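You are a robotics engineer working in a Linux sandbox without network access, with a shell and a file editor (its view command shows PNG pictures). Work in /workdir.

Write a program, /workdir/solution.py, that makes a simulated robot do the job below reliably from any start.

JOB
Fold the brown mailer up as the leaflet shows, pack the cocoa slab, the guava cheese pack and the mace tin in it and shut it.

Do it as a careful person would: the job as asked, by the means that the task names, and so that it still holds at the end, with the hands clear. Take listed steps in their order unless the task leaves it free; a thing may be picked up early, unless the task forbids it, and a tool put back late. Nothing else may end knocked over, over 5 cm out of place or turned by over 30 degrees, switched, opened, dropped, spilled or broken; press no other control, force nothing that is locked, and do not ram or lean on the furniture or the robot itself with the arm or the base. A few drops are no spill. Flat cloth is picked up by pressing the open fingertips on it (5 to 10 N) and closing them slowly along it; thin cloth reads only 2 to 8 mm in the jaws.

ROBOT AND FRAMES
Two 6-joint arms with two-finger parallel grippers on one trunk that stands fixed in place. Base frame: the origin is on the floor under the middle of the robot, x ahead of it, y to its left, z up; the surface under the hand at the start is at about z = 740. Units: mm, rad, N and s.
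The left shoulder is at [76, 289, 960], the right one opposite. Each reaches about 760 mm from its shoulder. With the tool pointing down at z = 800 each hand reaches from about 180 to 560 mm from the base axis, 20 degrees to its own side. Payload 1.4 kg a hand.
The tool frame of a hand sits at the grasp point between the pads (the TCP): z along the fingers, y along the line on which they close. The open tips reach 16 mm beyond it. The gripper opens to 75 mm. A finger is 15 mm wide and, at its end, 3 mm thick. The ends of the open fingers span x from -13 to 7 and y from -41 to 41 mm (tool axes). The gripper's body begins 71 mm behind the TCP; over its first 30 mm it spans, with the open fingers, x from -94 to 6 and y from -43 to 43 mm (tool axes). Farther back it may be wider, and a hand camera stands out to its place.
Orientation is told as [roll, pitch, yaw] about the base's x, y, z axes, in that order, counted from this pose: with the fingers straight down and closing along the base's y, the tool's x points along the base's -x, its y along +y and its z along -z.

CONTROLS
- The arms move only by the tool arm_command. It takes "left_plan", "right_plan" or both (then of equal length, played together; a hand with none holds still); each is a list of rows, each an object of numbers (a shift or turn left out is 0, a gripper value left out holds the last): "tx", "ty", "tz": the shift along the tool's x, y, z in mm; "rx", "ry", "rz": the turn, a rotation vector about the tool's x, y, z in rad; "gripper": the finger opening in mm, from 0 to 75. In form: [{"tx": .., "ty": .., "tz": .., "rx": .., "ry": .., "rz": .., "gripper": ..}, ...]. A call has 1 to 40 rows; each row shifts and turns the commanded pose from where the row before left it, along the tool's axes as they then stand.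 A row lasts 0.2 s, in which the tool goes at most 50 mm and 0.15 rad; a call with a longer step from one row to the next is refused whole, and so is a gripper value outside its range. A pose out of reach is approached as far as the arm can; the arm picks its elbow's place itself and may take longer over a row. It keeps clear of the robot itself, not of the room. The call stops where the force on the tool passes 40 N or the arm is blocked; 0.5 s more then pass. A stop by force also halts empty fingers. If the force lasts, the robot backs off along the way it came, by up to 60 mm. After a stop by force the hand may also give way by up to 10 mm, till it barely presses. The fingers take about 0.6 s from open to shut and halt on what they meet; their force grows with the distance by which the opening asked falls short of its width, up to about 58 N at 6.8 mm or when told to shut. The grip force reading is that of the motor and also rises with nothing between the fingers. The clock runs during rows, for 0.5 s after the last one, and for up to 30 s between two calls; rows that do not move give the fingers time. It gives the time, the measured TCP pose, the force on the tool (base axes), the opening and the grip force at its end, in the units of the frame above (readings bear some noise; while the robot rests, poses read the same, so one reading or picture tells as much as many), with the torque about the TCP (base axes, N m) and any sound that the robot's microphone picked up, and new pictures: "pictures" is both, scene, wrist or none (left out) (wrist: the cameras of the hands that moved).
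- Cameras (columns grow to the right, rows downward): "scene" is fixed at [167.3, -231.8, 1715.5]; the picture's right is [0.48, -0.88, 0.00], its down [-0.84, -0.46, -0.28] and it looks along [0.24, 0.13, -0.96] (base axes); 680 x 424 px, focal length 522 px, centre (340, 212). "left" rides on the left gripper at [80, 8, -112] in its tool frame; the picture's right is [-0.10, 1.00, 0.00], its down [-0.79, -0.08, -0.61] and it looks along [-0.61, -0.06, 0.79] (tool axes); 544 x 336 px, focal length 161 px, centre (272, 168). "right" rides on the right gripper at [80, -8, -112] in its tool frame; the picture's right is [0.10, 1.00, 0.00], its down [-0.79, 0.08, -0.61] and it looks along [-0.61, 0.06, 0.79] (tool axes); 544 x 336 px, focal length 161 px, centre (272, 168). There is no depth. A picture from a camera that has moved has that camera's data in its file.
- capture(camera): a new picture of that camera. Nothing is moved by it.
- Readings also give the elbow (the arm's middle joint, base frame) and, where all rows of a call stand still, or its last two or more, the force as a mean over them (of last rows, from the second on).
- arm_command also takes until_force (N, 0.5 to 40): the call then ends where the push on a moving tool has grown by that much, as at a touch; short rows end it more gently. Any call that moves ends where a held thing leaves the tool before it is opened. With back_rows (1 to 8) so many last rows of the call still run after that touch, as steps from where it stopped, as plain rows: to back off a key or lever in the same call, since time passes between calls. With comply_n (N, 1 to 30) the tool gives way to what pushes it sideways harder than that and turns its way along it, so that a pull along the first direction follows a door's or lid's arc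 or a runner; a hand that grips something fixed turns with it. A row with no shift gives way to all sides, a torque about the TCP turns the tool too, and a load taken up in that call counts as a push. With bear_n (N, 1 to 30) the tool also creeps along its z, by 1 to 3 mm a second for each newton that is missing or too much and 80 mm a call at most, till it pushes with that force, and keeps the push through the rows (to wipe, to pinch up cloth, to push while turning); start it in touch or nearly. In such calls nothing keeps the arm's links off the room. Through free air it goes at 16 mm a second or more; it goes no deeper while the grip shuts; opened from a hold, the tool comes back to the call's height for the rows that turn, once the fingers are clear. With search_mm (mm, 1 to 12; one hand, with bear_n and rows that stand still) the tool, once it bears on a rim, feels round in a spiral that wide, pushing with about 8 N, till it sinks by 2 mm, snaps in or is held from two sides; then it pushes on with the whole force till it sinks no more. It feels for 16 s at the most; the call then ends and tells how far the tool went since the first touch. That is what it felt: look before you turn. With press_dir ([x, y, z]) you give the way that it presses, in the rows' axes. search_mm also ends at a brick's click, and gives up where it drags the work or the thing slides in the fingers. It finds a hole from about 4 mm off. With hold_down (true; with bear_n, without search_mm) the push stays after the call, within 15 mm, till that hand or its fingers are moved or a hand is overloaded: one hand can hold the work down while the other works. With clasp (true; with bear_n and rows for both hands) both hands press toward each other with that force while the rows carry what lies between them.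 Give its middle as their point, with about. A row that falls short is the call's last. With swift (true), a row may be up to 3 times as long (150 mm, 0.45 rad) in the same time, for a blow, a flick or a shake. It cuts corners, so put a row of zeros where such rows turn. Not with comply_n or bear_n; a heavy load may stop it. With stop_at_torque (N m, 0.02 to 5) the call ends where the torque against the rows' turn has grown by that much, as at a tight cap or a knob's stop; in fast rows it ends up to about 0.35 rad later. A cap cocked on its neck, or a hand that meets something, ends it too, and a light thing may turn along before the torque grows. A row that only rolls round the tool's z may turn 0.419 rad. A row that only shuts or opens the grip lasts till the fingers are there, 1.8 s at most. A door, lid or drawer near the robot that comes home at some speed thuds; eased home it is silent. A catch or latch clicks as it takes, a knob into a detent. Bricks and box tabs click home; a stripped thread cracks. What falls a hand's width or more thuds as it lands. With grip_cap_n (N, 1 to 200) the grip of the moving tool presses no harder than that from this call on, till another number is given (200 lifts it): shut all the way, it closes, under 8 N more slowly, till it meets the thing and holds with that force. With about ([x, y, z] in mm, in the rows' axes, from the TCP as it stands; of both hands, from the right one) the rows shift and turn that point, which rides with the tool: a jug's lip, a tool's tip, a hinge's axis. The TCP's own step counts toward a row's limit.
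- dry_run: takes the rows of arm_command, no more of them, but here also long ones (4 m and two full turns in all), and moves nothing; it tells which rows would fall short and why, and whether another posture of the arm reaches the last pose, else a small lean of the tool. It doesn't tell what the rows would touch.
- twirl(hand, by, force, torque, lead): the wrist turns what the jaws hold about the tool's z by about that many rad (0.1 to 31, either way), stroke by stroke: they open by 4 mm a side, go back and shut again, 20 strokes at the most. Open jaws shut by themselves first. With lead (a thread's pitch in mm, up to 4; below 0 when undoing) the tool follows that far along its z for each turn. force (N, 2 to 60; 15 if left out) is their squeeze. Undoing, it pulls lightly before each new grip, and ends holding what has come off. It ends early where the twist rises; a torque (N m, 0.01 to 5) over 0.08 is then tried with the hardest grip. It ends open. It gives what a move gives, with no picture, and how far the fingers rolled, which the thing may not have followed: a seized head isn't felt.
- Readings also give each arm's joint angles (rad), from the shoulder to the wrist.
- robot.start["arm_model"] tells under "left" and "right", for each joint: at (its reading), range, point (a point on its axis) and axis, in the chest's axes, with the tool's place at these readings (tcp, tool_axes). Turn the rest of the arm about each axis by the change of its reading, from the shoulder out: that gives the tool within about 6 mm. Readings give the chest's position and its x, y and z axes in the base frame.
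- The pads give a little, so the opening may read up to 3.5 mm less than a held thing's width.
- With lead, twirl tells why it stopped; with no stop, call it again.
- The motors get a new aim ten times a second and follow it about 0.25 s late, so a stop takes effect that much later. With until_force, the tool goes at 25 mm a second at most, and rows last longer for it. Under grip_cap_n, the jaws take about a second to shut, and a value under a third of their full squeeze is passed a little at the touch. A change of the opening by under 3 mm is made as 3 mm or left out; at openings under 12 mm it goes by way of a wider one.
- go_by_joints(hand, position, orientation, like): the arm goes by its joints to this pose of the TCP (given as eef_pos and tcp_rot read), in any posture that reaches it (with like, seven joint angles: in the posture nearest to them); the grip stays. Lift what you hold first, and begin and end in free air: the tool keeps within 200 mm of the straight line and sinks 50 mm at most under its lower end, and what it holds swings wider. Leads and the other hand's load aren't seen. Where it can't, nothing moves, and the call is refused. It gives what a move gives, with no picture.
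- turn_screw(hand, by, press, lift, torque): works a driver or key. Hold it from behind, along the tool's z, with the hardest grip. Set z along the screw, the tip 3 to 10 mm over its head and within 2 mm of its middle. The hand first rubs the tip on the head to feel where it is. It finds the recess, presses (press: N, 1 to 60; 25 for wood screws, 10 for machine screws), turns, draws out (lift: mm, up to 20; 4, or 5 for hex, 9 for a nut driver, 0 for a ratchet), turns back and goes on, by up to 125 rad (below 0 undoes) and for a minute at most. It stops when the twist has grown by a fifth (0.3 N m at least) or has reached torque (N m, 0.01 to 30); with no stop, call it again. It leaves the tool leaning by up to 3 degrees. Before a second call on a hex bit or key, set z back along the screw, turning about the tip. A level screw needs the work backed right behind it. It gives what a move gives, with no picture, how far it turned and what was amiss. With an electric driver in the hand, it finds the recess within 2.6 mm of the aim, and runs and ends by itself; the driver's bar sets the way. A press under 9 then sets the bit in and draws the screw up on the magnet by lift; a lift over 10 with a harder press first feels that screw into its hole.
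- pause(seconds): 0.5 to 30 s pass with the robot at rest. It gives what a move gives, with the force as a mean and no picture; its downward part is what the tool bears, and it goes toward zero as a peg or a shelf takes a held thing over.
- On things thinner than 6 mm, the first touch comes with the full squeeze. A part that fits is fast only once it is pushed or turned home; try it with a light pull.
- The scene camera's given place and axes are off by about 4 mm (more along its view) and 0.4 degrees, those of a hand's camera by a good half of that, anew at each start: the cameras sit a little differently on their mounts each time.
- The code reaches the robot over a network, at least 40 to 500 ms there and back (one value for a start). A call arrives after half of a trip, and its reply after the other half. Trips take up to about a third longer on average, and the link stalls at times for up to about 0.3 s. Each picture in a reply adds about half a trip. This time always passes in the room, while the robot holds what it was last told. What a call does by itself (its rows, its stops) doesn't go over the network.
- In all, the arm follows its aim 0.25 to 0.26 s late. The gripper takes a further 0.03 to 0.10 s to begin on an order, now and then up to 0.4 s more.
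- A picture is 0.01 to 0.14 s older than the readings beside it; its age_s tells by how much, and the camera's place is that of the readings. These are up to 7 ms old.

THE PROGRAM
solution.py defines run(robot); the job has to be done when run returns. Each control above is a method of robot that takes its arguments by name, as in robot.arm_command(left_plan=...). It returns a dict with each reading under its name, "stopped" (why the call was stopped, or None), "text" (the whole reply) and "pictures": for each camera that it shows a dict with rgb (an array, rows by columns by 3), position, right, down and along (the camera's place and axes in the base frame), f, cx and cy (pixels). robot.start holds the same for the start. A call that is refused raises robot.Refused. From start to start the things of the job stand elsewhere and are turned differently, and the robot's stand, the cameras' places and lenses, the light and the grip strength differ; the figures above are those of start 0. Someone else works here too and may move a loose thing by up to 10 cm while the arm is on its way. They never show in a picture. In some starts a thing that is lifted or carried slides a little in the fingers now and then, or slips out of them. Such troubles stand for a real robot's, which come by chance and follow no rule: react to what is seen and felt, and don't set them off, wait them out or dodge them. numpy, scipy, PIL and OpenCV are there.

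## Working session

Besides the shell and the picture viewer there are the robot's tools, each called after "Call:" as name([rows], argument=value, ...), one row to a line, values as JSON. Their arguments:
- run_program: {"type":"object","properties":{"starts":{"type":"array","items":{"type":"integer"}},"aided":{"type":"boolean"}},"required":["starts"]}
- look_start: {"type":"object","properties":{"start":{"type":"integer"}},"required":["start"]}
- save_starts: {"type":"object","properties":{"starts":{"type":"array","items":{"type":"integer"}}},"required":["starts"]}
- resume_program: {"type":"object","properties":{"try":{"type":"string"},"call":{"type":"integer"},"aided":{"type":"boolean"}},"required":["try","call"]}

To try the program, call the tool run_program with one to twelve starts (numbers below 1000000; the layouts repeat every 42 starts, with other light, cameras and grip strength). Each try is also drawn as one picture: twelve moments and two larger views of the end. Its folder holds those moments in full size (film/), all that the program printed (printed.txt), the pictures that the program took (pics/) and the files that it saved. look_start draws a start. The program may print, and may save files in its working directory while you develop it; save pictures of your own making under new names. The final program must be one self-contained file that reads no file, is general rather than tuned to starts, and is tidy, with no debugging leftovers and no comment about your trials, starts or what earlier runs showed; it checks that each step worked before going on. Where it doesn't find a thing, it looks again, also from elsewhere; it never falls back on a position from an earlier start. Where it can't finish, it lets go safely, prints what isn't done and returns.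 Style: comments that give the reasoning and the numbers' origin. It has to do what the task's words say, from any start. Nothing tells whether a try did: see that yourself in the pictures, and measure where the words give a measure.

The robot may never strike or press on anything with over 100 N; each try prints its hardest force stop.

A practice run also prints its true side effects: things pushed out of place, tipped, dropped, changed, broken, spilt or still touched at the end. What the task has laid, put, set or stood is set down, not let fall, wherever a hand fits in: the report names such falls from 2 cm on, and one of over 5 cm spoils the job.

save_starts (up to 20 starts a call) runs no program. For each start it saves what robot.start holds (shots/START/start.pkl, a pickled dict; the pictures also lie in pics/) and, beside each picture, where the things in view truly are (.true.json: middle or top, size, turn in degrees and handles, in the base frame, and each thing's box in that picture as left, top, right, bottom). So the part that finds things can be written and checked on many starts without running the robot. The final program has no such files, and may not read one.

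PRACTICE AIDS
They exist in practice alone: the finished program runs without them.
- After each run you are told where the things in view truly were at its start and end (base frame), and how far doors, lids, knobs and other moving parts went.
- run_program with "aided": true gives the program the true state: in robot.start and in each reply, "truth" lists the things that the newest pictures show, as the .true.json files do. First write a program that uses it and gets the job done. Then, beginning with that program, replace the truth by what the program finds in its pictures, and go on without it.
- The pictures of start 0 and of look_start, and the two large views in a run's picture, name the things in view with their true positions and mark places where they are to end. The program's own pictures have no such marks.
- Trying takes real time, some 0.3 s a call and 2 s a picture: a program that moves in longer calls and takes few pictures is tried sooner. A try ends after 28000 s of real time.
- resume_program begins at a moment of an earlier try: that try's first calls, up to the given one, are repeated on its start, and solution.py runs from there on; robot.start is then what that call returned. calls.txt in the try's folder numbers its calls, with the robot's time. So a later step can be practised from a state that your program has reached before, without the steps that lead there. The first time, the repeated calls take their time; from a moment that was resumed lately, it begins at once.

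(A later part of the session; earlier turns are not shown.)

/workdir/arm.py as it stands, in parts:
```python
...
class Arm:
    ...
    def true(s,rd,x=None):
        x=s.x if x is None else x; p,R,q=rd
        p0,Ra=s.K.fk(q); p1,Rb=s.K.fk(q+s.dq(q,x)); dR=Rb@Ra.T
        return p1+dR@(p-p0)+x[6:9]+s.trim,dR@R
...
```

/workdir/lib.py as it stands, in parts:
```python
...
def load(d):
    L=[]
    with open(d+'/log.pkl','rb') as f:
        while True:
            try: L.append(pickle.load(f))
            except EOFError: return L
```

```bash
cd /workdir && ls && wc -l *.py
```

```text
# NOTES (survive compaction)
Leaflet: 1 blank; 2 front+back wall up; 3 ears in; 4 outer walls up; 5 inner walls rolled over (tabs in slots); 6 wings+tuck flap folded; 7 shut (flap inside front wall).
Mailer frame (u,v), truth yaw = angle of u; v toward lid. base u+-83.3, v+-51.5, t~3, table z=740. Same size in all 42 layouts; any yaw; centre x 238..496, y -290..107.
 front wall hinge v=-51.5 (65 high, u+-79.8, thumb notch); back wall v=51.5..116.5; ears hinge u=+-79.8; outer wall hinge +-83.3, top 148.3, inner 155..~218; lid 116.5..216; wings hinge +-72; tuck flap hinge 216.
 items 16 thick: cocoa 85x45 (dark red), guava 70x42 (pink) on left; mace 62x44 (yellow) on right.
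Scene cam blocked by plant: fully in layout 12; partly 6,8,16,25. Glare in 11,39,21,33,41. shots/N has start pics for N=0..41. tmp/mont.py OUT COLS SCALE files = montage
__pycache__
arm.py
ex.py
geo.py
lib.py
pics
runs
shots
solution.py
start0
tmp
vis.py
   54 arm.py
   97 ex.py
   46 geo.py
   90 lib.py
   18 solution.py
  120 vis.py
  425 total
```

```bash
cd /workdir && cat lib.py arm.py ex.py geo.py
```

```text
import numpy as np, pickle, os
from scipy.spatial.transform import Rotation as Rot
R0=np.diag([-1.,1,-1]); D=np.pi/180
def rv(v): return Rot.from_rotvec(np.asarray(v,float)).as_matrix()
def lg(R): return Rot.from_matrix(R).as_rotvec()
def Rz(a): return rv([0,0,a])
def Rx(a): return rv([a,0,0])
def Ry(a): return rv([0,a,0])
def rpy(r): return Rot.from_euler('xyz',r).as_matrix()@R0
def torpy(R): return Rot.from_matrix(R@R0).as_euler('xyz')
def A(*a): return np.array(a,float)
class Kin:
    def __init__(s,m,chest=(0,0,960)):
        k=[0,1,3,4,5,6]
        s.at=np.array(m['at'])[k]; s.rng=np.array(m['range'])[k]; s.pt=np.array(m['point'])[k]+chest
        s.ax=np.array(m['axis'])[k]; s.ax/=np.linalg.norm(s.ax,axis=1)[:,None]
        s.p=np.array(m['tcp'])+chest; U,_,V=np.linalg.svd(np.array(m['tool_axes']).T); s.R=U@V
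        s.K=[np.array([[0,-a[2],a[1]],[a[2],0,-a[0]],[-a[1],a[0],0]]) for a in s.ax]
    def fk(s,q,full=False):
        R=np.eye(3); t=np.zeros(3); P=[];X=[]
        for i in range(6):
            P.append(R@s.pt[i]+t); X.append(R@s.ax[i])
            a=q[i]-s.at[i]; Q=np.eye(3)+np.sin(a)*s.K[i]+(1-np.cos(a))*s.K[i]@s.K[i]
            t=t+R@(s.pt[i]-Q@s.pt[i]); R=R@Q
        p=R@s.p+t
        return (p,R@s.R,np.array(P),np.array(X)) if full else (p,R@s.R)
    def jac(s,q):
        p,R,P,X=s.fk(q,True); return np.vstack([np.cross(X,p-P).T,X.T])
    def ik(s,p,R,q=None,n=40):
        q=np.array(s.at if q is None else q)
        for _ in range(n):
            p0,Rr,P,X=s.fk(q,True); e=np.r_[p-p0,200*lg(R@Rr.T)]
            if np.linalg.norm(e)<.05: break
            J=np.vstack([np.cross(X,p0-P).T,200*X.T])
            dq=np.linalg.solve(J.T@J+20*np.eye(6),J.T@e); dq*=min(1,.4/np.abs(dq).max())
            q=np.clip(q+dq,s.rng[:,0],s.rng[:,1])
        return q,np.linalg.norm(e)
class Bot:
    def __init__(s,robot,cmd=None):
        s.rb=robot; s.r=robot.start; s.log=[]; s.n=0; s.pics={}
        s.cmd=cmd or {h:s.pose(h) for h in('left','right')}
        s.f=open('log.txt','w'); s.keep(s.r,'start')
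    def say(s,*a): print(*a,file=s.f); s.f.flush()
    def pose(s,h): return np.array(s.r[h+'_eef_pos']),rpy(s.r[h+'_tcp_rot'])
    def keep(s,r,tag):
        if 'left_eef_pos' in r: s.r=r
        s.pics.update(r.get('pictures') or {})
        if 'truth' in r: s.truth={t['name'].replace('brown mailer ',''):t for t in r['truth']}; s.ever={**getattr(s,'ever',{}),**s.truth}
        d=dict(r); d['tag']=tag; d['cmd']={h:(v[0].copy(),v[1].copy()) for h,v in s.cmd.items()}; d['state']=s.r if 'left_eef_pos' not in r else None
        if d['state']: d['state']={k:v for k,v in d['state'].items() if k!='pictures'}
        with open('log.pkl','ab') as f: pickle.dump(d,f)
        s.n+=1
    def move(s,left=None,right=None,v=120,w=.6,tag='',**kw):
        """left/right: lists of (p,R[,grip]) waypoints of equal length"""
        W={h:x for h,x in(('left',left),('right',right)) if x is not None}
        W={h:(x if isinstance(x,list) else [x]) for h,x in W.items()}
        cur=dict(s.cmd); rows={h:[] for h in W}; poses={h:[] for h in W}
        for k in range(len(next(iter(W.values())))):
            n=1
            for h in W:
                p,R=W[h][k][:2]
                n=max(n,int(np.ceil(np.linalg.norm(p-cur[h][0])/(v*.2)-1e-6)),int(np.ceil(np.linalg.norm(lg(cur[h][1].T@R))/(w*.2)-1e-6)))
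            for h in W:
                p,R=W[h][k][:2]; p0,Ra=cur[h]; r=lg(Ra.T@R)/n; d=(p-p0)/n
                for i in range(n):
                    t=Ra.T@d; row=dict(zip(('tx','ty','tz','rx','ry','rz'),map(float,np.r_[t,r])))
                    if len(W[h][k])>2 and W[h][k][2] is not None and i==0: row['gripper']=float(W[h][k][2])
                    Ra=Ra@rv(r); rows[h].append(row); poses[h].append((p0+d*(i+1),Ra))
                cur[h]=(np.array(p,float),R)
        N=len(next(iter(rows.values()))); pics=kw.pop('pictures',None)
        for i in range(0,N,40):
            k=dict(kw)
            if pics and i+40>=N: k['pictures']=pics
            r=s.rb.arm_command(**{h+'_plan':rows[h][i:i+40] for h in W},**k)
            for h in W: s.cmd[h]=poses[h][min(i+40,N)-1]
            s.keep(r,tag)
            s.say(f"#{s.n-1} t={r['time_s']} {tag}",*[f"{h[0]}: p={r[h+'_eef_pos']} e={np.round(s.cmd[h][0]-r[h+'_eef_pos'],1).tolist()} F={r[h+'_force']} g={r[h+'_finger_gap']}" for h in W],r['stopped'] or '',{k:v for k,v in r.items() if 'sound' in k or 'short' in k} or '')
            for h in W:
                if r['stopped'] or any(k.startswith(h+' hand') for k in r): s.cmd[h]=s.pose(h); print('RESYNC',tag,h,r['stopped'],[(k,v) for k,v in r.items() if k.startswith(h+' hand')])
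            if r['stopped']: break
        return r
    def cap(s,c,tag=''):
        r=s.rb.capture(camera=c); s.keep(r,tag); return r['pictures'][c]
    def angles(s): return ' '.join(f"{''.join(w[0] for w in n.split()) if ' ' in n else n}={t['now']:.0f}" for n,t in sorted(s.truth.items()) if 'now' in t)
def load(d):
    L=[]
    with open(d+'/log.pkl','rb') as f:
        while True:
            try: L.append(pickle.load(f))
            except EOFError: return L
from vis import *
from scipy.optimize import least_squares
KP=A(80,80,80,12,12,12)
PRIOR=np.r_[.02,.015,.02,.05,.04,.04, 12,5,5, 2,2,2.5, .005,.005,.005, .003,.003]
class Arm:
    def __init__(s,h,start):
        s.h=h; s.s=1 if h=='left' else -1; s.K=Kin(start['arm_model'][h]); s.x=np.zeros(17)
        c=Cam.of(start['pictures'][h]); s.cam0=c; s.mR=rpy(start[h+'_tcp_rot']).T@c.R; s.mp=A(80,8*s.s,-112)
        s.q=s.K.at.copy(); s.trim=np.zeros(3)
    def read(s,r): return np.array(r[s.h+'_eef_pos']),rpy(r[s.h+'_tcp_rot']),np.array(r[s.h+'_joint angles'])[[0,1,3,4,5,6]]
    def dq(s,q,x=None):
        x=s.x if x is None else x
        p,R,P,X=s.K.fk(q,True); c=p+R@A(-44,0,-110); d=x[:6].copy()
        for i in(3,4): d[i]+=(.007+x[12+i])*X[i]@np.cross((c-P[i])/1000,A(0,0,-10))
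        return d
    def true(s,rd,x=None):
        x=s.x if x is None else x; p,R,q=rd
        p0,Ra=s.K.fk(q); p1,Rb=s.K.fk(q+s.dq(q,x)); dR=Rb@Ra.T
        return p1+dR@(p-p0)+x[6:9]+s.trim,dR@R
    def cam(s,rd,x=None):
        x=s.x if x is None else x; p,R=s.true(rd,x)
        return s.cam0.moved(p+R@(s.mp+x[9:12]),R@s.mR@rv(x[12:15]))
    def tool_of(s,cam):
        R=cam.R@(s.mR@rv(s.x[12:15])).T; return cam.p-R@(s.mp+s.x[9:12]),R
    def solve(s,p,R,F=None,off=(0,0,16),q0=None):
        """command that puts the true tool at (p,R), pushing with F at tool point off"""
        if F is not None: F=np.asarray(F,float); p=p+.55*(F-R[:,2]*(F@R[:,2]))
        q,e=s.K.ik(p-s.x[6:9]-s.trim,R,s.q if q0 is None else q0)
        qc=q-s.dq(q)
        if F is not None:
            F=np.asarray(F,float); qc=qc+s.K.jac(q).T@np.r_[F,np.cross(R@A(*off),F)]/1000/KP
        m=min((qc-s.K.rng[:,0]).min(),(s.K.rng[:,1]-qc).min(),qc[2]-.12)
        return s.K.fk(qc),q,e,m
    def tips(s,rgb,gap):
        c=s.cam0.moved(s.mp,s.mR); out=[]
        for y in([-1,1] if gap>20 else [0]):
            P=A(6,y*(gap/2+1.7),16); a=apex(rgb,c.px(P))
            if a is not None: out.append((P,a))
        return out
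    def calibrate(s,views,tips):
        """views: (reading, measured camera, information matrix)"""
        Ws=[]
        for rd,c,H in views:
            t=c.R@s.mR.T@(A(0,0,-20)-s.mp); G=np.eye(6); G[:3,3:]=-.01*np.cross(np.eye(3),t)
            C=G@np.linalg.inv(H/10)@G.T+np.diag(A(.8,.8,.7,.35,.35,.3)**2); Ws.append(np.linalg.inv(np.linalg.cholesky(C)))
        t0=s.mR.T@(A(0,0,-20)-s.mp)
        def res(x):
            r=[x/PRIOR]
            for (rd,c,H),W in zip(views,Ws):
                m=s.cam(rd,x); r.append(W@np.r_[c.p+c.R@t0-m.p-m.R@t0,100*lg(c.R@m.R.T)])
            c=s.cam0.moved(s.mp+x[9:12],s.mR@rv(x[12:15]))
            for P,a in tips: r.append((c.px(P)-a)/(.15*np.sqrt(len(tips))))
            return np.concatenate(r)
        f=least_squares(res,s.x,loss='soft_l1',f_scale=2,x_scale=PRIOR,max_nfev=15); s.x=f.x; return f
from arm import *
np.set_printoptions(precision=1,suppress=True,linewidth=200)
def unit(v): v=np.asarray(v,float); return v/np.linalg.norm(v)
def ori(z,x):
    z=unit(z); x=unit(np.asarray(x,float)-z*(z@np.asarray(x,float))); return np.c_[x,np.cross(z,x),z]
HAND=np.array([(x,y,z) for x in(-94,6) for y in(-43,43) for z in(-101,-71)]+[(0,-43,16),(0,43,16),(97,-15,-112),(97,15,-112)],float)
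class W:
    """tool point `off` at p (mailer frame), tool axes R, pushing with F"""
    def __init__(s,p,R,off=(0,0,16),F=(0,0,0),g=None): s.p,s.R,s.off,s.F,s.g=A(*p),R,A(*off),A(*F),g
    def but(s,**k):
        d=dict(p=s.p,R=s.R,off=s.off,F=s.F,g=s.g); dp=k.pop('d',None); d.update(k)
        if dp is not None: d['p']=A(*d['p'])+dp
        return W(**d)
class Ex:
    def __init__(s,robot,cal=None):
        st=robot.start; s.rb=robot
        cmd=None; ever={}; st0=st
        if st.get('time_s',0)>0:
            import glob
            st0=load('/workdir/runs/020_start34')[0]
            for d in sorted(glob.glob('/workdir/runs/*_start34'))[::-1]:
                if not os.path.exists(d+'/log.pkl'): continue
                ever={}
                for r in load(d):
                    ever.update({t['name'].replace('brown mailer ',''):t for t in r.get('truth',[])})
                    if r['tag']!='start' and abs(r.get('time_s',-1)-st['time_s'])<.3 and all(np.abs(A(*r.get(h+'_eef_pos',(0,0,0)))-st[h+'_eef_pos']).max()<1 for h in('left','right')):
                        cmd=r['cmd']; break
                if cmd: break
            assert cmd
        s.b=Bot(robot,cmd); s.b.ever={**ever,**getattr(s.b,'ever',{})}; s.arm={h:Arm(h,st0) for h in('left','right')}
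        X=pickle.load(open(f'/workdir/tmp/calib{cal}.pkl','rb'))
        for h in X: s.arm[h].x=X[h]; s.arm[h].trim=A(0,0,-3)
        s.at={}
        for h,a in s.arm.items(): rd=a.read(st); a.q=rd[2]; s.at[h]=(*a.true(rd),np.zeros(3),A(0,0,16))
        s.relocate()
    def save(s): pickle.dump(dict(cmd=s.b.cmd,arm=s.arm,at=s.at,B=s.B,c=s.c,ever=s.b.ever),open(f'state{s.b.n}.pkl','wb'))
    def relocate(s):
        x,y,a=true_pose(s.b.ever); s.B=Rz(a); s.c=A(x,y,TABLE)
    def go(s,left=None,right=None,v=100,w=.7,**kw):
        Ws={h:(x if isinstance(x,list) else [x]) for h,x in(('left',left),('right',right)) if x is not None}
        out={h:[] for h in Ws}
        for k in range(max(map(len,Ws.values()))):
            seg={}; n=1
            for h in Ws:
                t=Ws[h][min(k,len(Ws[h])-1)]; p0,Ra,F0,_=s.at[h]; p0=p0+Ra@t.off
                p1,Rb,F1=s.c+s.B@t.p,s.B@t.R,s.B@t.F; r=lg(Ra.T@Rb); seg[h]=(p0,p1,Ra,r,F0,F1,t)
                n=max(n,np.ceil(np.linalg.norm(p1-p0)/(v*.2)),np.ceil(np.linalg.norm(r)/(w*.19)),np.ceil(np.linalg.norm(F1-F0)/3))
                s.at[h]=(p1-Rb@t.off,Rb,F1,t.off)
            for h,(p0,p1,Ra,r,F0,F1,t) in seg.items():
                a=s.arm[h]
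                for f in np.arange(1,n+1)/n:
                    R=Ra@rv(r*f); c,q,e,m=a.solve(p0+(p1-p0)*f-R@t.off,R,F0+(F1-F0)*f,t.off); a.q=q
                    if e>2 or m<-.02: raise RuntimeError(f'UNREACH {h} {t.p} {e:.1f} {q.round(2)} {m:.2f}')
                    HP=HAND@c[1].T+c[0]
                    if ((HP[:,0]<178)&(HP[:,2]<880)).any(): print('BODY',h,t.p,HP[:,0].min().round())
                    out[h].append((*c,t.g))
        r=s.b.move(**out,v=245,w=.74,**kw)
        for h in Ws:
            if r['stopped'] or any(k.startswith(h+' hand') for k in r): a=s.arm[h]; rd=a.read(r); a.q=rd[2]; s.at[h]=(*a.true(rd),np.zeros(3),s.at[h][3])
        return r
    def tip(s,h,off=None):
        a=s.arm[h]; p,R=a.true(a.read(s.b.r)); return s.B.T@(p+R@(s.at[h][3] if off is None else A(*off))-s.c)
    def force(s,h):
        a=s.arm[h]; rd=a.read(s.b.r); qc,_=a.K.ik(*s.b.cmd[h],rd[2]); q,_=a.K.ik(rd[0],rd[1],rd[2]); J=a.K.jac(q); J=J[:3]+np.cross(J[3:].T,rd[1]@s.at[h][3]).T
        w=1/A(.4,.6,.5,.12,.12,.1); return s.B.T@np.linalg.lstsq(J.T/1000*w[:,None],(qc-q)*KP*w,rcond=None)[0]
    def st(s,tag,*hs):
        an=true_angles(s.b.truth); m=s.b.ever['brown mailer']
        print(tag,' '.join(f'{k}={v:.0f}' for k,v in an.items() if abs(v)>=.5),'|',[int(v) for v in m['centre']],int(m['yaw']),m['tilt'] or '',*[f"{h[0]}{s.tip(h)}F{s.force(h)}" for h in hs],*[v for k,v in s.b.r.items() if 'sound' in k or 'heard' in k])

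UP=A(0,0,1)
def pad(out,t,cam,g):
    """tool axes and pad point of the outer finger; the tip points inward by t degrees"""
    R=ori(-A(*out)*np.sin(t*D)-UP*np.cos(t*D),cam); return R,(0,g/2*np.sign(R[:,1]@A(*out)),16)
def arc(out,a): return A(*out)*np.cos(a*D)+UP*np.sin(a*D), -A(*out)*np.sin(a*D)+UP*np.cos(a*D)

def drag(e,x,y,yaw,F=2.5):
    L=W((-110,0,3),ori((.3,0,-1),(-1,-.5,0)),g=0); R=W((110,0,3),ori((-.3,0,-1),(1,-.5,0)),g=0)
    e.go(L.but(d=(0,0,50)),R.but(d=(0,0,50)),v=200)
    e.go([L.but(d=(0,0,6)),L.but(F=(0,0,-F))],[R.but(d=(0,0,6)),R.but(F=(0,0,-F))],v=60)
    e.B=Rz(yaw*D); e.c=A(x,y,TABLE)
    dl=np.zeros(3); dr=np.zeros(3)
    for k in range(3):
        e.go(L.but(F=(0,0,-F),d=dl),R.but(F=(0,0,-F),d=dr),v=50,w=.3)
        dl+=(L.p-e.tip('left'))*A(1,1,0); dr+=(R.p-e.tip('right'))*A(1,1,0)
    e.go([L,L.but(d=(0,0,70))],[R,R.but(d=(0,0,70))],pictures='both'); e.st('dragged'); e.relocate()

class Rocker:
    def __init__(s,e,h,out,cam): s.e,s.h,s.out,s.cam=e,h,A(*out),cam
    def w(s,t,gap,F=0,g=None,dz=0):
        R,o=pad(s.out,t,s.cam,gap); return W(s.P+UP*dz,R,A(*o)*A(1,-1,1),(0,0,-F),g)
    def go(s,x,**k): return s.e.go(**{s.h:x},**k)
    def show(s,t): b=s.e.b; s.e.st(t,s.h); print('   ',b.r[s.h+'_force'],b.r[s.h+'_finger_gap'],b.r[s.h+'_gripper_force'])
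    def land(s,P,F=18,t=3,high=30):
        s.P=A(*P); s.go([s.w(t,75,0,75,high)],v=200); s.go([s.w(t,75,0,75,6),s.w(t,75,1),s.w(t,75,1),s.w(t,75,F)],v=60)

def hold(e,h,w,F,high=60):
    e.go(**{h:w.but(d=(0,0,high))},v=200); e.go(**{h:[w.but(d=(0,0,6)),w.but(F=(0,0,-1)),w.but(F=(0,0,-1)),w.but(F=(0,0,-F))]},v=60)
from ex import *
S_=A(0,15,35,50,58,63,72); XE=A(-6,-22,-42,-60,-78,-95,-95)
def hand_pts(gap,side):
    P=[];T=[]
    for s in np.r_[0:20:2.5,20:72.1:4]:
        xe=np.interp(s,S_,XE); th=np.interp(s,[0,35,70],[2.5,8,23])
        for x in np.linspace(xe,6,int((6-xe)/4)+2):
            for k in(-1,1):
                for y in(0,th/2,th): P.append((x,k*(gap/2+y),16-s)); T.append('tip' if s<12 else 'finger')
    for x in np.linspace(-94,6,21):
        for y in np.linspace(-43,43,18):
            for z in np.linspace(-101,-56,10):
                if x in(-94,6) or abs(y)==43 or z in(-101,-56): P.append((x,y,z)); T.append('body')
    for z in np.arange(-195,-100,5):
        for a in np.arange(0,360,12)*D: P.append((-44+33*np.cos(a),33*np.sin(a),z)); T.append('wrist')
    for x in np.arange(0,100,4):
        for a in np.arange(0,360,45)*D: r=7 if x<70 else 15; P.append((x,8*side+r*np.cos(a),-118+r*np.sin(a))); T.append('cam')
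    return np.array(P),np.array(T)
_C={}
def cloud(w,gap,side):
    k=(round(gap),side)
    if k not in _C: _C[k]=hand_pts(*k)
    P,T=_C[k]; return (P-w.off)@w.R.T+w.p,T
def poly_d(p,poly):
    a=np.array(poly,float); b=np.roll(a,-1,0); e=b-a; d=p[:,None]-a; t=np.clip((d*e).sum(-1)/(e*e).sum(-1),0,1)
    dist=np.linalg.norm(d-t[...,None]*e,axis=-1).min(1)
    with np.errstate(all='ignore'): c=((a[:,1]>p[:,None,1])!=(b[:,1]>p[:,None,1]))&(d[...,0]<e[:,0]*d[...,1]/e[:,1])
    return np.where(c.sum(1)%2==1,0,dist)
def clear(w,gap,side,ang,lim=8):
    P,T=cloud(w,gap,side); out=[]
    for n,(R,t) in frames(ang).items():
        Q=(P-t)@R; m=np.abs(Q[:,2])<lim+3
        if not m.any(): continue
        d=np.hypot(poly_d(Q[m,:2],PAN[n][3]),np.maximum(np.abs(Q[m,2])-1.4,0))
        for part in('tip','finger','body','wrist','cam'):
            k=T[m]==part
            if k.any() and d[k].min()<lim: out.append(f'{n}/{part}:{d[k].min():.0f}')
    k=T!='tip'
    if P[k,2].min()<lim: out.append(f'table/{T[k][P[k,2].argmin()]}:{P[k,2].min():.0f}')
    return out
ST=pickle.load(open('/workdir/shots/34/start.pkl','rb')); ARM={h:Arm(h,ST) for h in('left','right')}
B0=Rz(-90*D); C0=A(365,0,740)
def check(tag,h,w,gap,ang,lim=8,c0=C0):
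    a=ARM[h]; R=B0@w.R; c,q,e,m=a.solve(c0+B0@w.p-R@w.off,R,B0@w.F,w.off,q0=a.K.at)
    HP=HAND@c[1].T+c[0]; x=HP[HP[:,2]<880,0]; x=x.min() if len(x) else 999
    print(tag,f'e={e:.0f} m={m:.2f} x={x:.0f}',' '.join(clear(w,gap,1 if h=='left' else -1,ang,lim)), '' if e<1 and m>.05 else q.round(2))
```

```bash
cd /workdir && cat vis.py solution.py; cat tmp/last.sh tmp/mont.py
```

```text
import numpy as np, cv2
from lib import *
TH=2.8; TABLE=740.
def mir(p): return [(-u,v) for u,v in p][::-1]
def sym(p): return p+mir(p)
EAR=[(79.8,55),(127.7,55.5),(127.7,99.5),(100,114),(79.8,114.5)]
# name: parent, hinge point, axis, polygon (counter-clockwise)
PAN={'base':(None,(0,0),(1,0),sym([(83.3,-51.5),(83.3,51.5)])),
 'front':('base',(0,-51.5),(-1,0),sym([(0.01,-106.5),(7.5,-109.5),(11,-117.5),(79.8,-117.5),(79.8,-51.5)])),
 'back':('base',(0,51.5),(1,0),sym([(79.8,51.5),(79.8,116.5)])),
 'lid':('back',(0,116.5),(1,0),sym([(72,116.5),(72,216)])),
 'flap':('lid',(0,216),(1,0),sym([(68.5,216),(68.5,256),(63.5,268),(53,274.7)]))}
for s,n in((1,'R'),(-1,'L')):
    f=(lambda p:p) if s>0 else mir
    PAN['fear'+n]=('front',(79.8*s,0),(0,-s),f([(u,-v) for u,v in EAR][::-1]))
    PAN['bear'+n]=('back',(79.8*s,0),(0,-s),f(EAR))
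    PAN['outer'+n]=('base',(83.3*s,0),(0,-s),f([(83.3,-53),(148.3,-53),(148.3,53),(83.3,53)]))
    PAN['top'+n]=('outer'+n,(148.3*s,0),(0,-s),f([(148.3,-49),(155,-49),(155,49),(148.3,49)]))
    PAN['inner'+n]=('top'+n,(155*s,0),(0,-s),f([(155,-49),(219,-45),(219,45),(155,49)]))
    PAN['wing'+n]=('lid',(72*s,0),(0,-s),f([(72,118),(90,124),(105,134),(118,147),(128,160),(128,190.3),(72,207.5)]))
NAMES=list(PAN)
TRUTH={'front':'front wall','back':'back wall','lid':'lid','flap':'tuck flap'}
for n,w in(('R','right'),('L','left')):
    TRUTH.update({'fear'+n:w+' front ear','bear'+n:w+' back ear','outer'+n:w+' outer wall','top'+n:w+' wall top','inner'+n:w+' inner wall','wing'+n:w+' lid wing'})
def frames(ang):
    """flat (u,v,w) -> mailer frame (z=0 table); w=0 is the card's middle"""
    T={}
    for n,(par,h,ax,_) in PAN.items():
        if par is None: T[n]=(np.eye(3),A(0,0,TH/2)); continue
        Q=rv(A(*ax,0)*ang.get(n,0)*D); h=A(*h,0); R,t=T[par]
        T[n]=(R@Q,t+R@(h-Q@h))
    return T
def inside(p):
    return any(cv2.pointPolygonTest(np.array(v[3],'f4'),(float(p[0]),float(p[1])),False)>=0 for v in PAN.values())
def outline(step=5):
    P=[];N=[];I=[]
    for k,(n,v) in enumerate(PAN.items()):
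        poly=np.array(v[3],float)
        for a,b in zip(poly,np.roll(poly,-1,0)):
            L=np.linalg.norm(b-a)
            if L<9: continue
            d=(b-a)/L; nn=A(d[1],-d[0]); m=int(L//step)
            for t in np.linspace(3,L-3,m):
                p=a+d*t
                if not any(inside(p+nn*e) for e in(1,4,7)): P.append(p);N.append(nn);I.append(k)
    return np.c_[P,np.zeros(len(P))],np.c_[N,np.zeros(len(P))],np.array(I)
OP,ON,OI=outline()
class Cam:
    def __init__(s,p,R,f,cx,cy): s.p,s.R,s.f,s.c=p,R,f,A(cx-.5,cy-.5)
    @staticmethod
    def of(pic):
        U,_,V=np.linalg.svd(np.array([pic['right'],pic['down'],pic['along']]).T)
        return Cam(np.array(pic['position']),U@V,pic['f'],pic['cx'],pic['cy'])
    def moved(s,p,R): return Cam(p,R,s.f,*(s.c+.5))
    def px(s,P):
        W=(P-s.p)@s.R; return W[...,:2]/np.maximum(W[...,2:],1e-3)*s.f+s.c
    def ray(s,x):
        x=np.asarray(x,float); return np.concatenate([(x-s.c)/s.f,np.ones(x.shape[:-1]+(1,))],-1)@s.R.T
    def onz(s,x,z):
        d=s.ray(x); return s.p+d*((z-s.p[2])/d[...,2:])
def feat(rgb):
    L=np.log(rgb.astype('f4')+10)
    return cv2.GaussianBlur(.5*(L[...,1]+L[...,2]),(0,0),.6)+2*cv2.GaussianBlur(L[...,1]-L[...,0],(0,0),.8)
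def samp(F,x): return cv2.remap(F,x[...,0].astype('f4'),x[...,1].astype('f4'),cv2.INTER_LINEAR,borderMode=cv2.BORDER_CONSTANT,borderValue=float('nan'))
def darkmask(rgb):
    g=rgb.max(-1); d=(g<.42*np.percentile(g,70)).astype('u1')
    d=cv2.morphologyEx(d,cv2.MORPH_OPEN,np.ones((4,4)))
    return cv2.dilate(d,np.ones((5,5)))>0
def find_edges(F,cam,Rb,tb,rad):
    P=OP@Rb.T+tb; N=ON@Rb.T
    sees=((cam.p-P)*N).sum(1)>0
    P=P+np.where(sees,0,TH)[:,None]*A(0,0,1)
    x=cam.px(P); Tn=np.cross(A(0,0,1),N); t=cam.px(P+Tn)-x; t/=np.linalg.norm(t,axis=1)[:,None]+1e-9
    n=np.c_[t[:,1],-t[:,0]]; n*=np.sign(((cam.px(P+N)-x)*n).sum(1))[:,None]
    w=3; o=np.arange(-rad-w,rad+w+.1,.5)
    V=np.mean([samp(F,x[:,None]+o[None,:,None]*n[:,None]+k*t[:,None]) for k in(-1,0,1)],0)
    k=np.r_[-np.ones(2*w),0,np.ones(2*w)]*np.exp(-np.abs(np.arange(-2*w,2*w+1))/4); k/=k[k>0].sum()
    G=np.lib.stride_tricks.sliding_window_view(V,len(k),1)@k; oo=o[2*w:-2*w]
    G=np.nan_to_num(G,nan=-1); j=np.argmax(np.minimum(G,1.)*np.exp(-.25*(oo/rad)**2)+.01*G,1); i=np.arange(len(j))
    ok=(j>0)&(j<len(oo)-1); j=np.clip(j,1,len(oo)-2); a,b,c=G[i,j-1],G[i,j],G[i,j+1]
    ok&=(b>.1)&(a>0)&(c>0)&((P-cam.p)@cam.R[:,2]>30)
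    d=oo[j]+.5*np.clip(.5*(a-c)/np.minimum(a-2*b+c,-1e-6),-1,1)
    return (P-tb)@Rb,x+d[:,None]*n,n,ok
def fit_cam(rgb,cam,Rb,tb,rads=(20,14,10,6,4,3,2)):
    F=feat(rgb); F[darkmask(rgb)]=np.nan; z=np.zeros(6); c0=cam
    mk=lambda z: c0.moved(c0.p+z[:3],rv(z[3:]*.01)@c0.R); pri=1/A(15,15,15,8,8,8)
    for rad in rads:
        P,x,n,ok=find_edges(F,mk(z),Rb,tb,rad); P,x,n=P[ok],x[ok],n[ok]; Pw=P@Rb.T+tb
        res=lambda z:((mk(z).px(Pw)-x)*n).sum(1)
        for it in range(6):
            r=res(z); J=np.stack([(res(z+e*.01)-r)/.01 for e in np.eye(6)],1); s=max(.6,rad*.5*.75**it)
            w=1/(1+(r/s)**2)**2/s**2
            H=J.T@(J*w[:,None])+np.diag(pri**2); z=z-np.linalg.solve(H,J.T@(w*r)+pri**2*z)
    r=res(z); g=abs(r)<1.5
    return mk(z),dict(P=P[g],x=x[g],n=n[g],r=r[g],H=H,z=z)
def draw(rgb,cam,Rb,tb,ang={},sc=2,col=(0,255,255)):
    im=cv2.resize(rgb,None,fx=sc,fy=sc,interpolation=cv2.INTER_CUBIC); T=frames(ang)
    for n,v in PAN.items():
        p=np.array(v[3],float); p=np.concatenate([np.linspace(a,b,6) for a,b in zip(p,np.roll(p,-1,0))])
        P=(np.c_[p,np.full(len(p),TH/2)]@T[n][0].T+T[n][1])@Rb.T+tb
        ok=(P-cam.p)@cam.R[:,2]>15; x=((cam.px(P)+.5)*sc-.5)*8
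        for k in range(len(p)-1):
            if ok[k] and ok[k+1]: cv2.line(im,tuple(x[k].astype(int)),tuple(x[k+1].astype(int)),col,1,cv2.LINE_AA,3)
    return im
def true_pose(truth):
    """planar pose of the mailer from the rounded truth entries"""
    T={t['name'].replace('brown mailer ',''):t for t in truth} if isinstance(truth,list) else truth
    m=T['brown mailer']; return m['centre'][0],m['centre'][1],m['yaw']*D
def true_angles(T): return {k:T[v]['now'] for k,v in TRUTH.items() if v in T}

def apex(rgb,x,r=11):
    x0,y0=np.round(x).astype(int)-r; g=rgb[y0:y0+2*r+1,x0:x0+2*r+1].astype('f4').mean(-1)
    g=cv2.resize(g,None,fx=4,fy=4,interpolation=cv2.INTER_CUBIC); bg=np.median(g[:20]); fg=np.percentile(g[-20:],10)
    if fg>.55*bg: return None
    n,lab=cv2.connectedComponents((g<(bg+fg)/2).astype('u1')); k=np.bincount(lab[-1],minlength=2)[1:].argmax()+1
    ys,xs=np.nonzero(lab==k)
    if len(ys)<50 or ys.min()<4: return None
    top=ys<ys.min()+8
    if np.ptp(xs[top])>32: return None
    return (A(xs[top].mean(),ys.min())+.5)/4-.5+[x0,y0]
import sys; sys.path.insert(0,'/workdir')
from ex import *
def run(robot):
    e=Ex(robot,34); b=e.b
    out=A(0,-1,0); H=A(50,-51.5,0); R=ori((-.3,.25,-1),(1,0,0))
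    def at(a,F=0,s=-4):
        d,t=arc(out,a); return W(H+d*50+t*s,R,F=t*F,g=0)
    e.go(right=[W((40,-60,110),R,g=75)]+[W((50,-96,110),R,g=0)]*6,v=150,grip_cap_n=200); e.go(right=W((50,-96,45),R,g=0))
    hold(e,'left',W((-55,35,2.8),ori((.9,0,-1),(0,-1,0)),g=0),22,100); e.st('held','left')
    def sweep(a0,a1,F=0,v=70,s=-4): e.go(right=[at(a,F,s) for a in np.linspace(a0,a1,int(abs(a1-a0)/10)+2)],v=v)
    def ang(): return b.truth['front wall']['now']
    for k,wait in enumerate((0,0,0,15,0)):
        sweep(50,110); sweep(110,130,3); a=ang()
        if wait: b.keep(robot.pause(seconds=wait),'')
        a2=ang(); sweep(130,45,v=70 if k<4 else 15); print(wait,a,a2,ang())
    e.go(right=[W((50,-92,90),R),W((50,-45,90),R),W((50,-45,40),R)])
    for a in (55,40,25):
        sweep(85,a,s=4); x=ang(); f=e.force('right'); sweep(a,90,s=4); print('rev',x,ang(),f)
#!/bin/bash
# usage: last.sh N COLS SCALE [glob]
cd /workdir; d=$(ls -d runs/* | sort -t/ -k2 -n | tail -1); echo $d; python3 tmp/mont.py tmp/m.png $2 $3 $(ls $d/pics/*${4}.png | tail -$1)
import sys
from PIL import Image, ImageDraw
def mont(files,out,cols,scale=1.0,labels=None):
    ims=[Image.open(f).convert('RGB') if isinstance(f,str) else f for f in files]
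    w=int(max(i.width for i in ims)*scale);h=int(max(i.height for i in ims)*scale)
    rows=(len(ims)+cols-1)//cols
    M=Image.new('RGB',(w*cols,h*rows))
    for k,i in enumerate(ims):
        i=i.resize((int(i.width*scale),int(i.height*scale)),Image.LANCZOS)
        d=ImageDraw.Draw(i); d.text((3,3),str(labels[k]) if labels else (files[k][-28:] if isinstance(files[k],str) else str(k)),fill=(0,255,255))
        M.paste(i,((k%cols)*w,(k//cols)*h))
    M.save(out)
if __name__=='__main__':
    mont(sys.argv[4:],sys.argv[1],int(sys.argv[2]),float(sys.argv[3]))
```

View /workdir/start0/pics/000_scene.png

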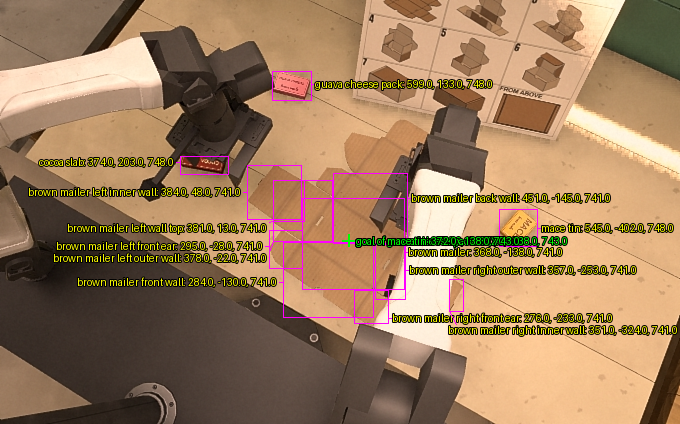

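```bash
cd /workdir && ls runs pics tmp | head -120; ls runs/020_start34 runs/020_start34/film; cat runs/020_start34/calls.txt | head -30; python3 - <<E
import json
t=json.load(open('shots/34/pics/000_scene.true.json')) if False else None
import glob
print(glob.glob('shots/34/*')+glob.glob('shots/34/pics/*'))
E
```

```text
pics:

runs:
002_start1
005_start0
006_start4
007_start0
008_start0
009_start13
009_start34
010_start34
011_start34
012_start34
013_start34
014_start34
015_start34
016_start12
016_start13
017_start34
018_start34
019_start34
020_start34
021_start34
022_start34
023_start34
024_start34

tmp:
a.png
b.png
body.pkl
cal1.pkl
cal1.py
cal2.py
cal3.py
cal4.py
calib13.pkl
calib34.pkl
geom.py
last.sh
m.png
m0.png
m1.png
m2.png
mont.py
ortho.npy
ortho.py
prof.py
resume.pkl
tips.py
runs/020_start34:
calls.txt
film
film.png
log.pkl
log.txt
pics
printed.txt
solution.py
state7.pkl

runs/020_start34/film:
00_0s.png
01_6s.png
02_6s.png
03_10s.png
04_10s.png
05_16s.png
06_16s.png
07_22s.png
08_22s.png
09_27s.png
10_27s.png
11_28s.png
1 2.6 s arm_command
2 4.3 s arm_command
3 6.3 s arm_command
4 7.3 s arm_command
5 8.1 s arm_command
6 9.9 s arm_command
7 11.3 s arm_command
8 12.9 s arm_command
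9 15.5 s arm_command
10 17.8 s arm_command
11 19.3 s arm_command
12 20.5 s arm_command
13 21.9 s arm_command
14 23.1 s arm_command
15 24.1 s arm_command
16 24.2 s capture
17 27.4 s arm_command
['shots/34/start.pkl', 'shots/34/pics', 'shots/34/pics/000_scene.png', 'shots/34/pics/000_left.json', 'shots/34/pics/000_left.png', 'shots/34/pics/000_scene.json', 'shots/34/pics/000_scene.true.json', 'shots/34/pics/000_right.true.json', 'shots/34/pics/000_right.png', 'shots/34/pics/000_left.true.json', 'shots/34/pics/000_right.json']
```

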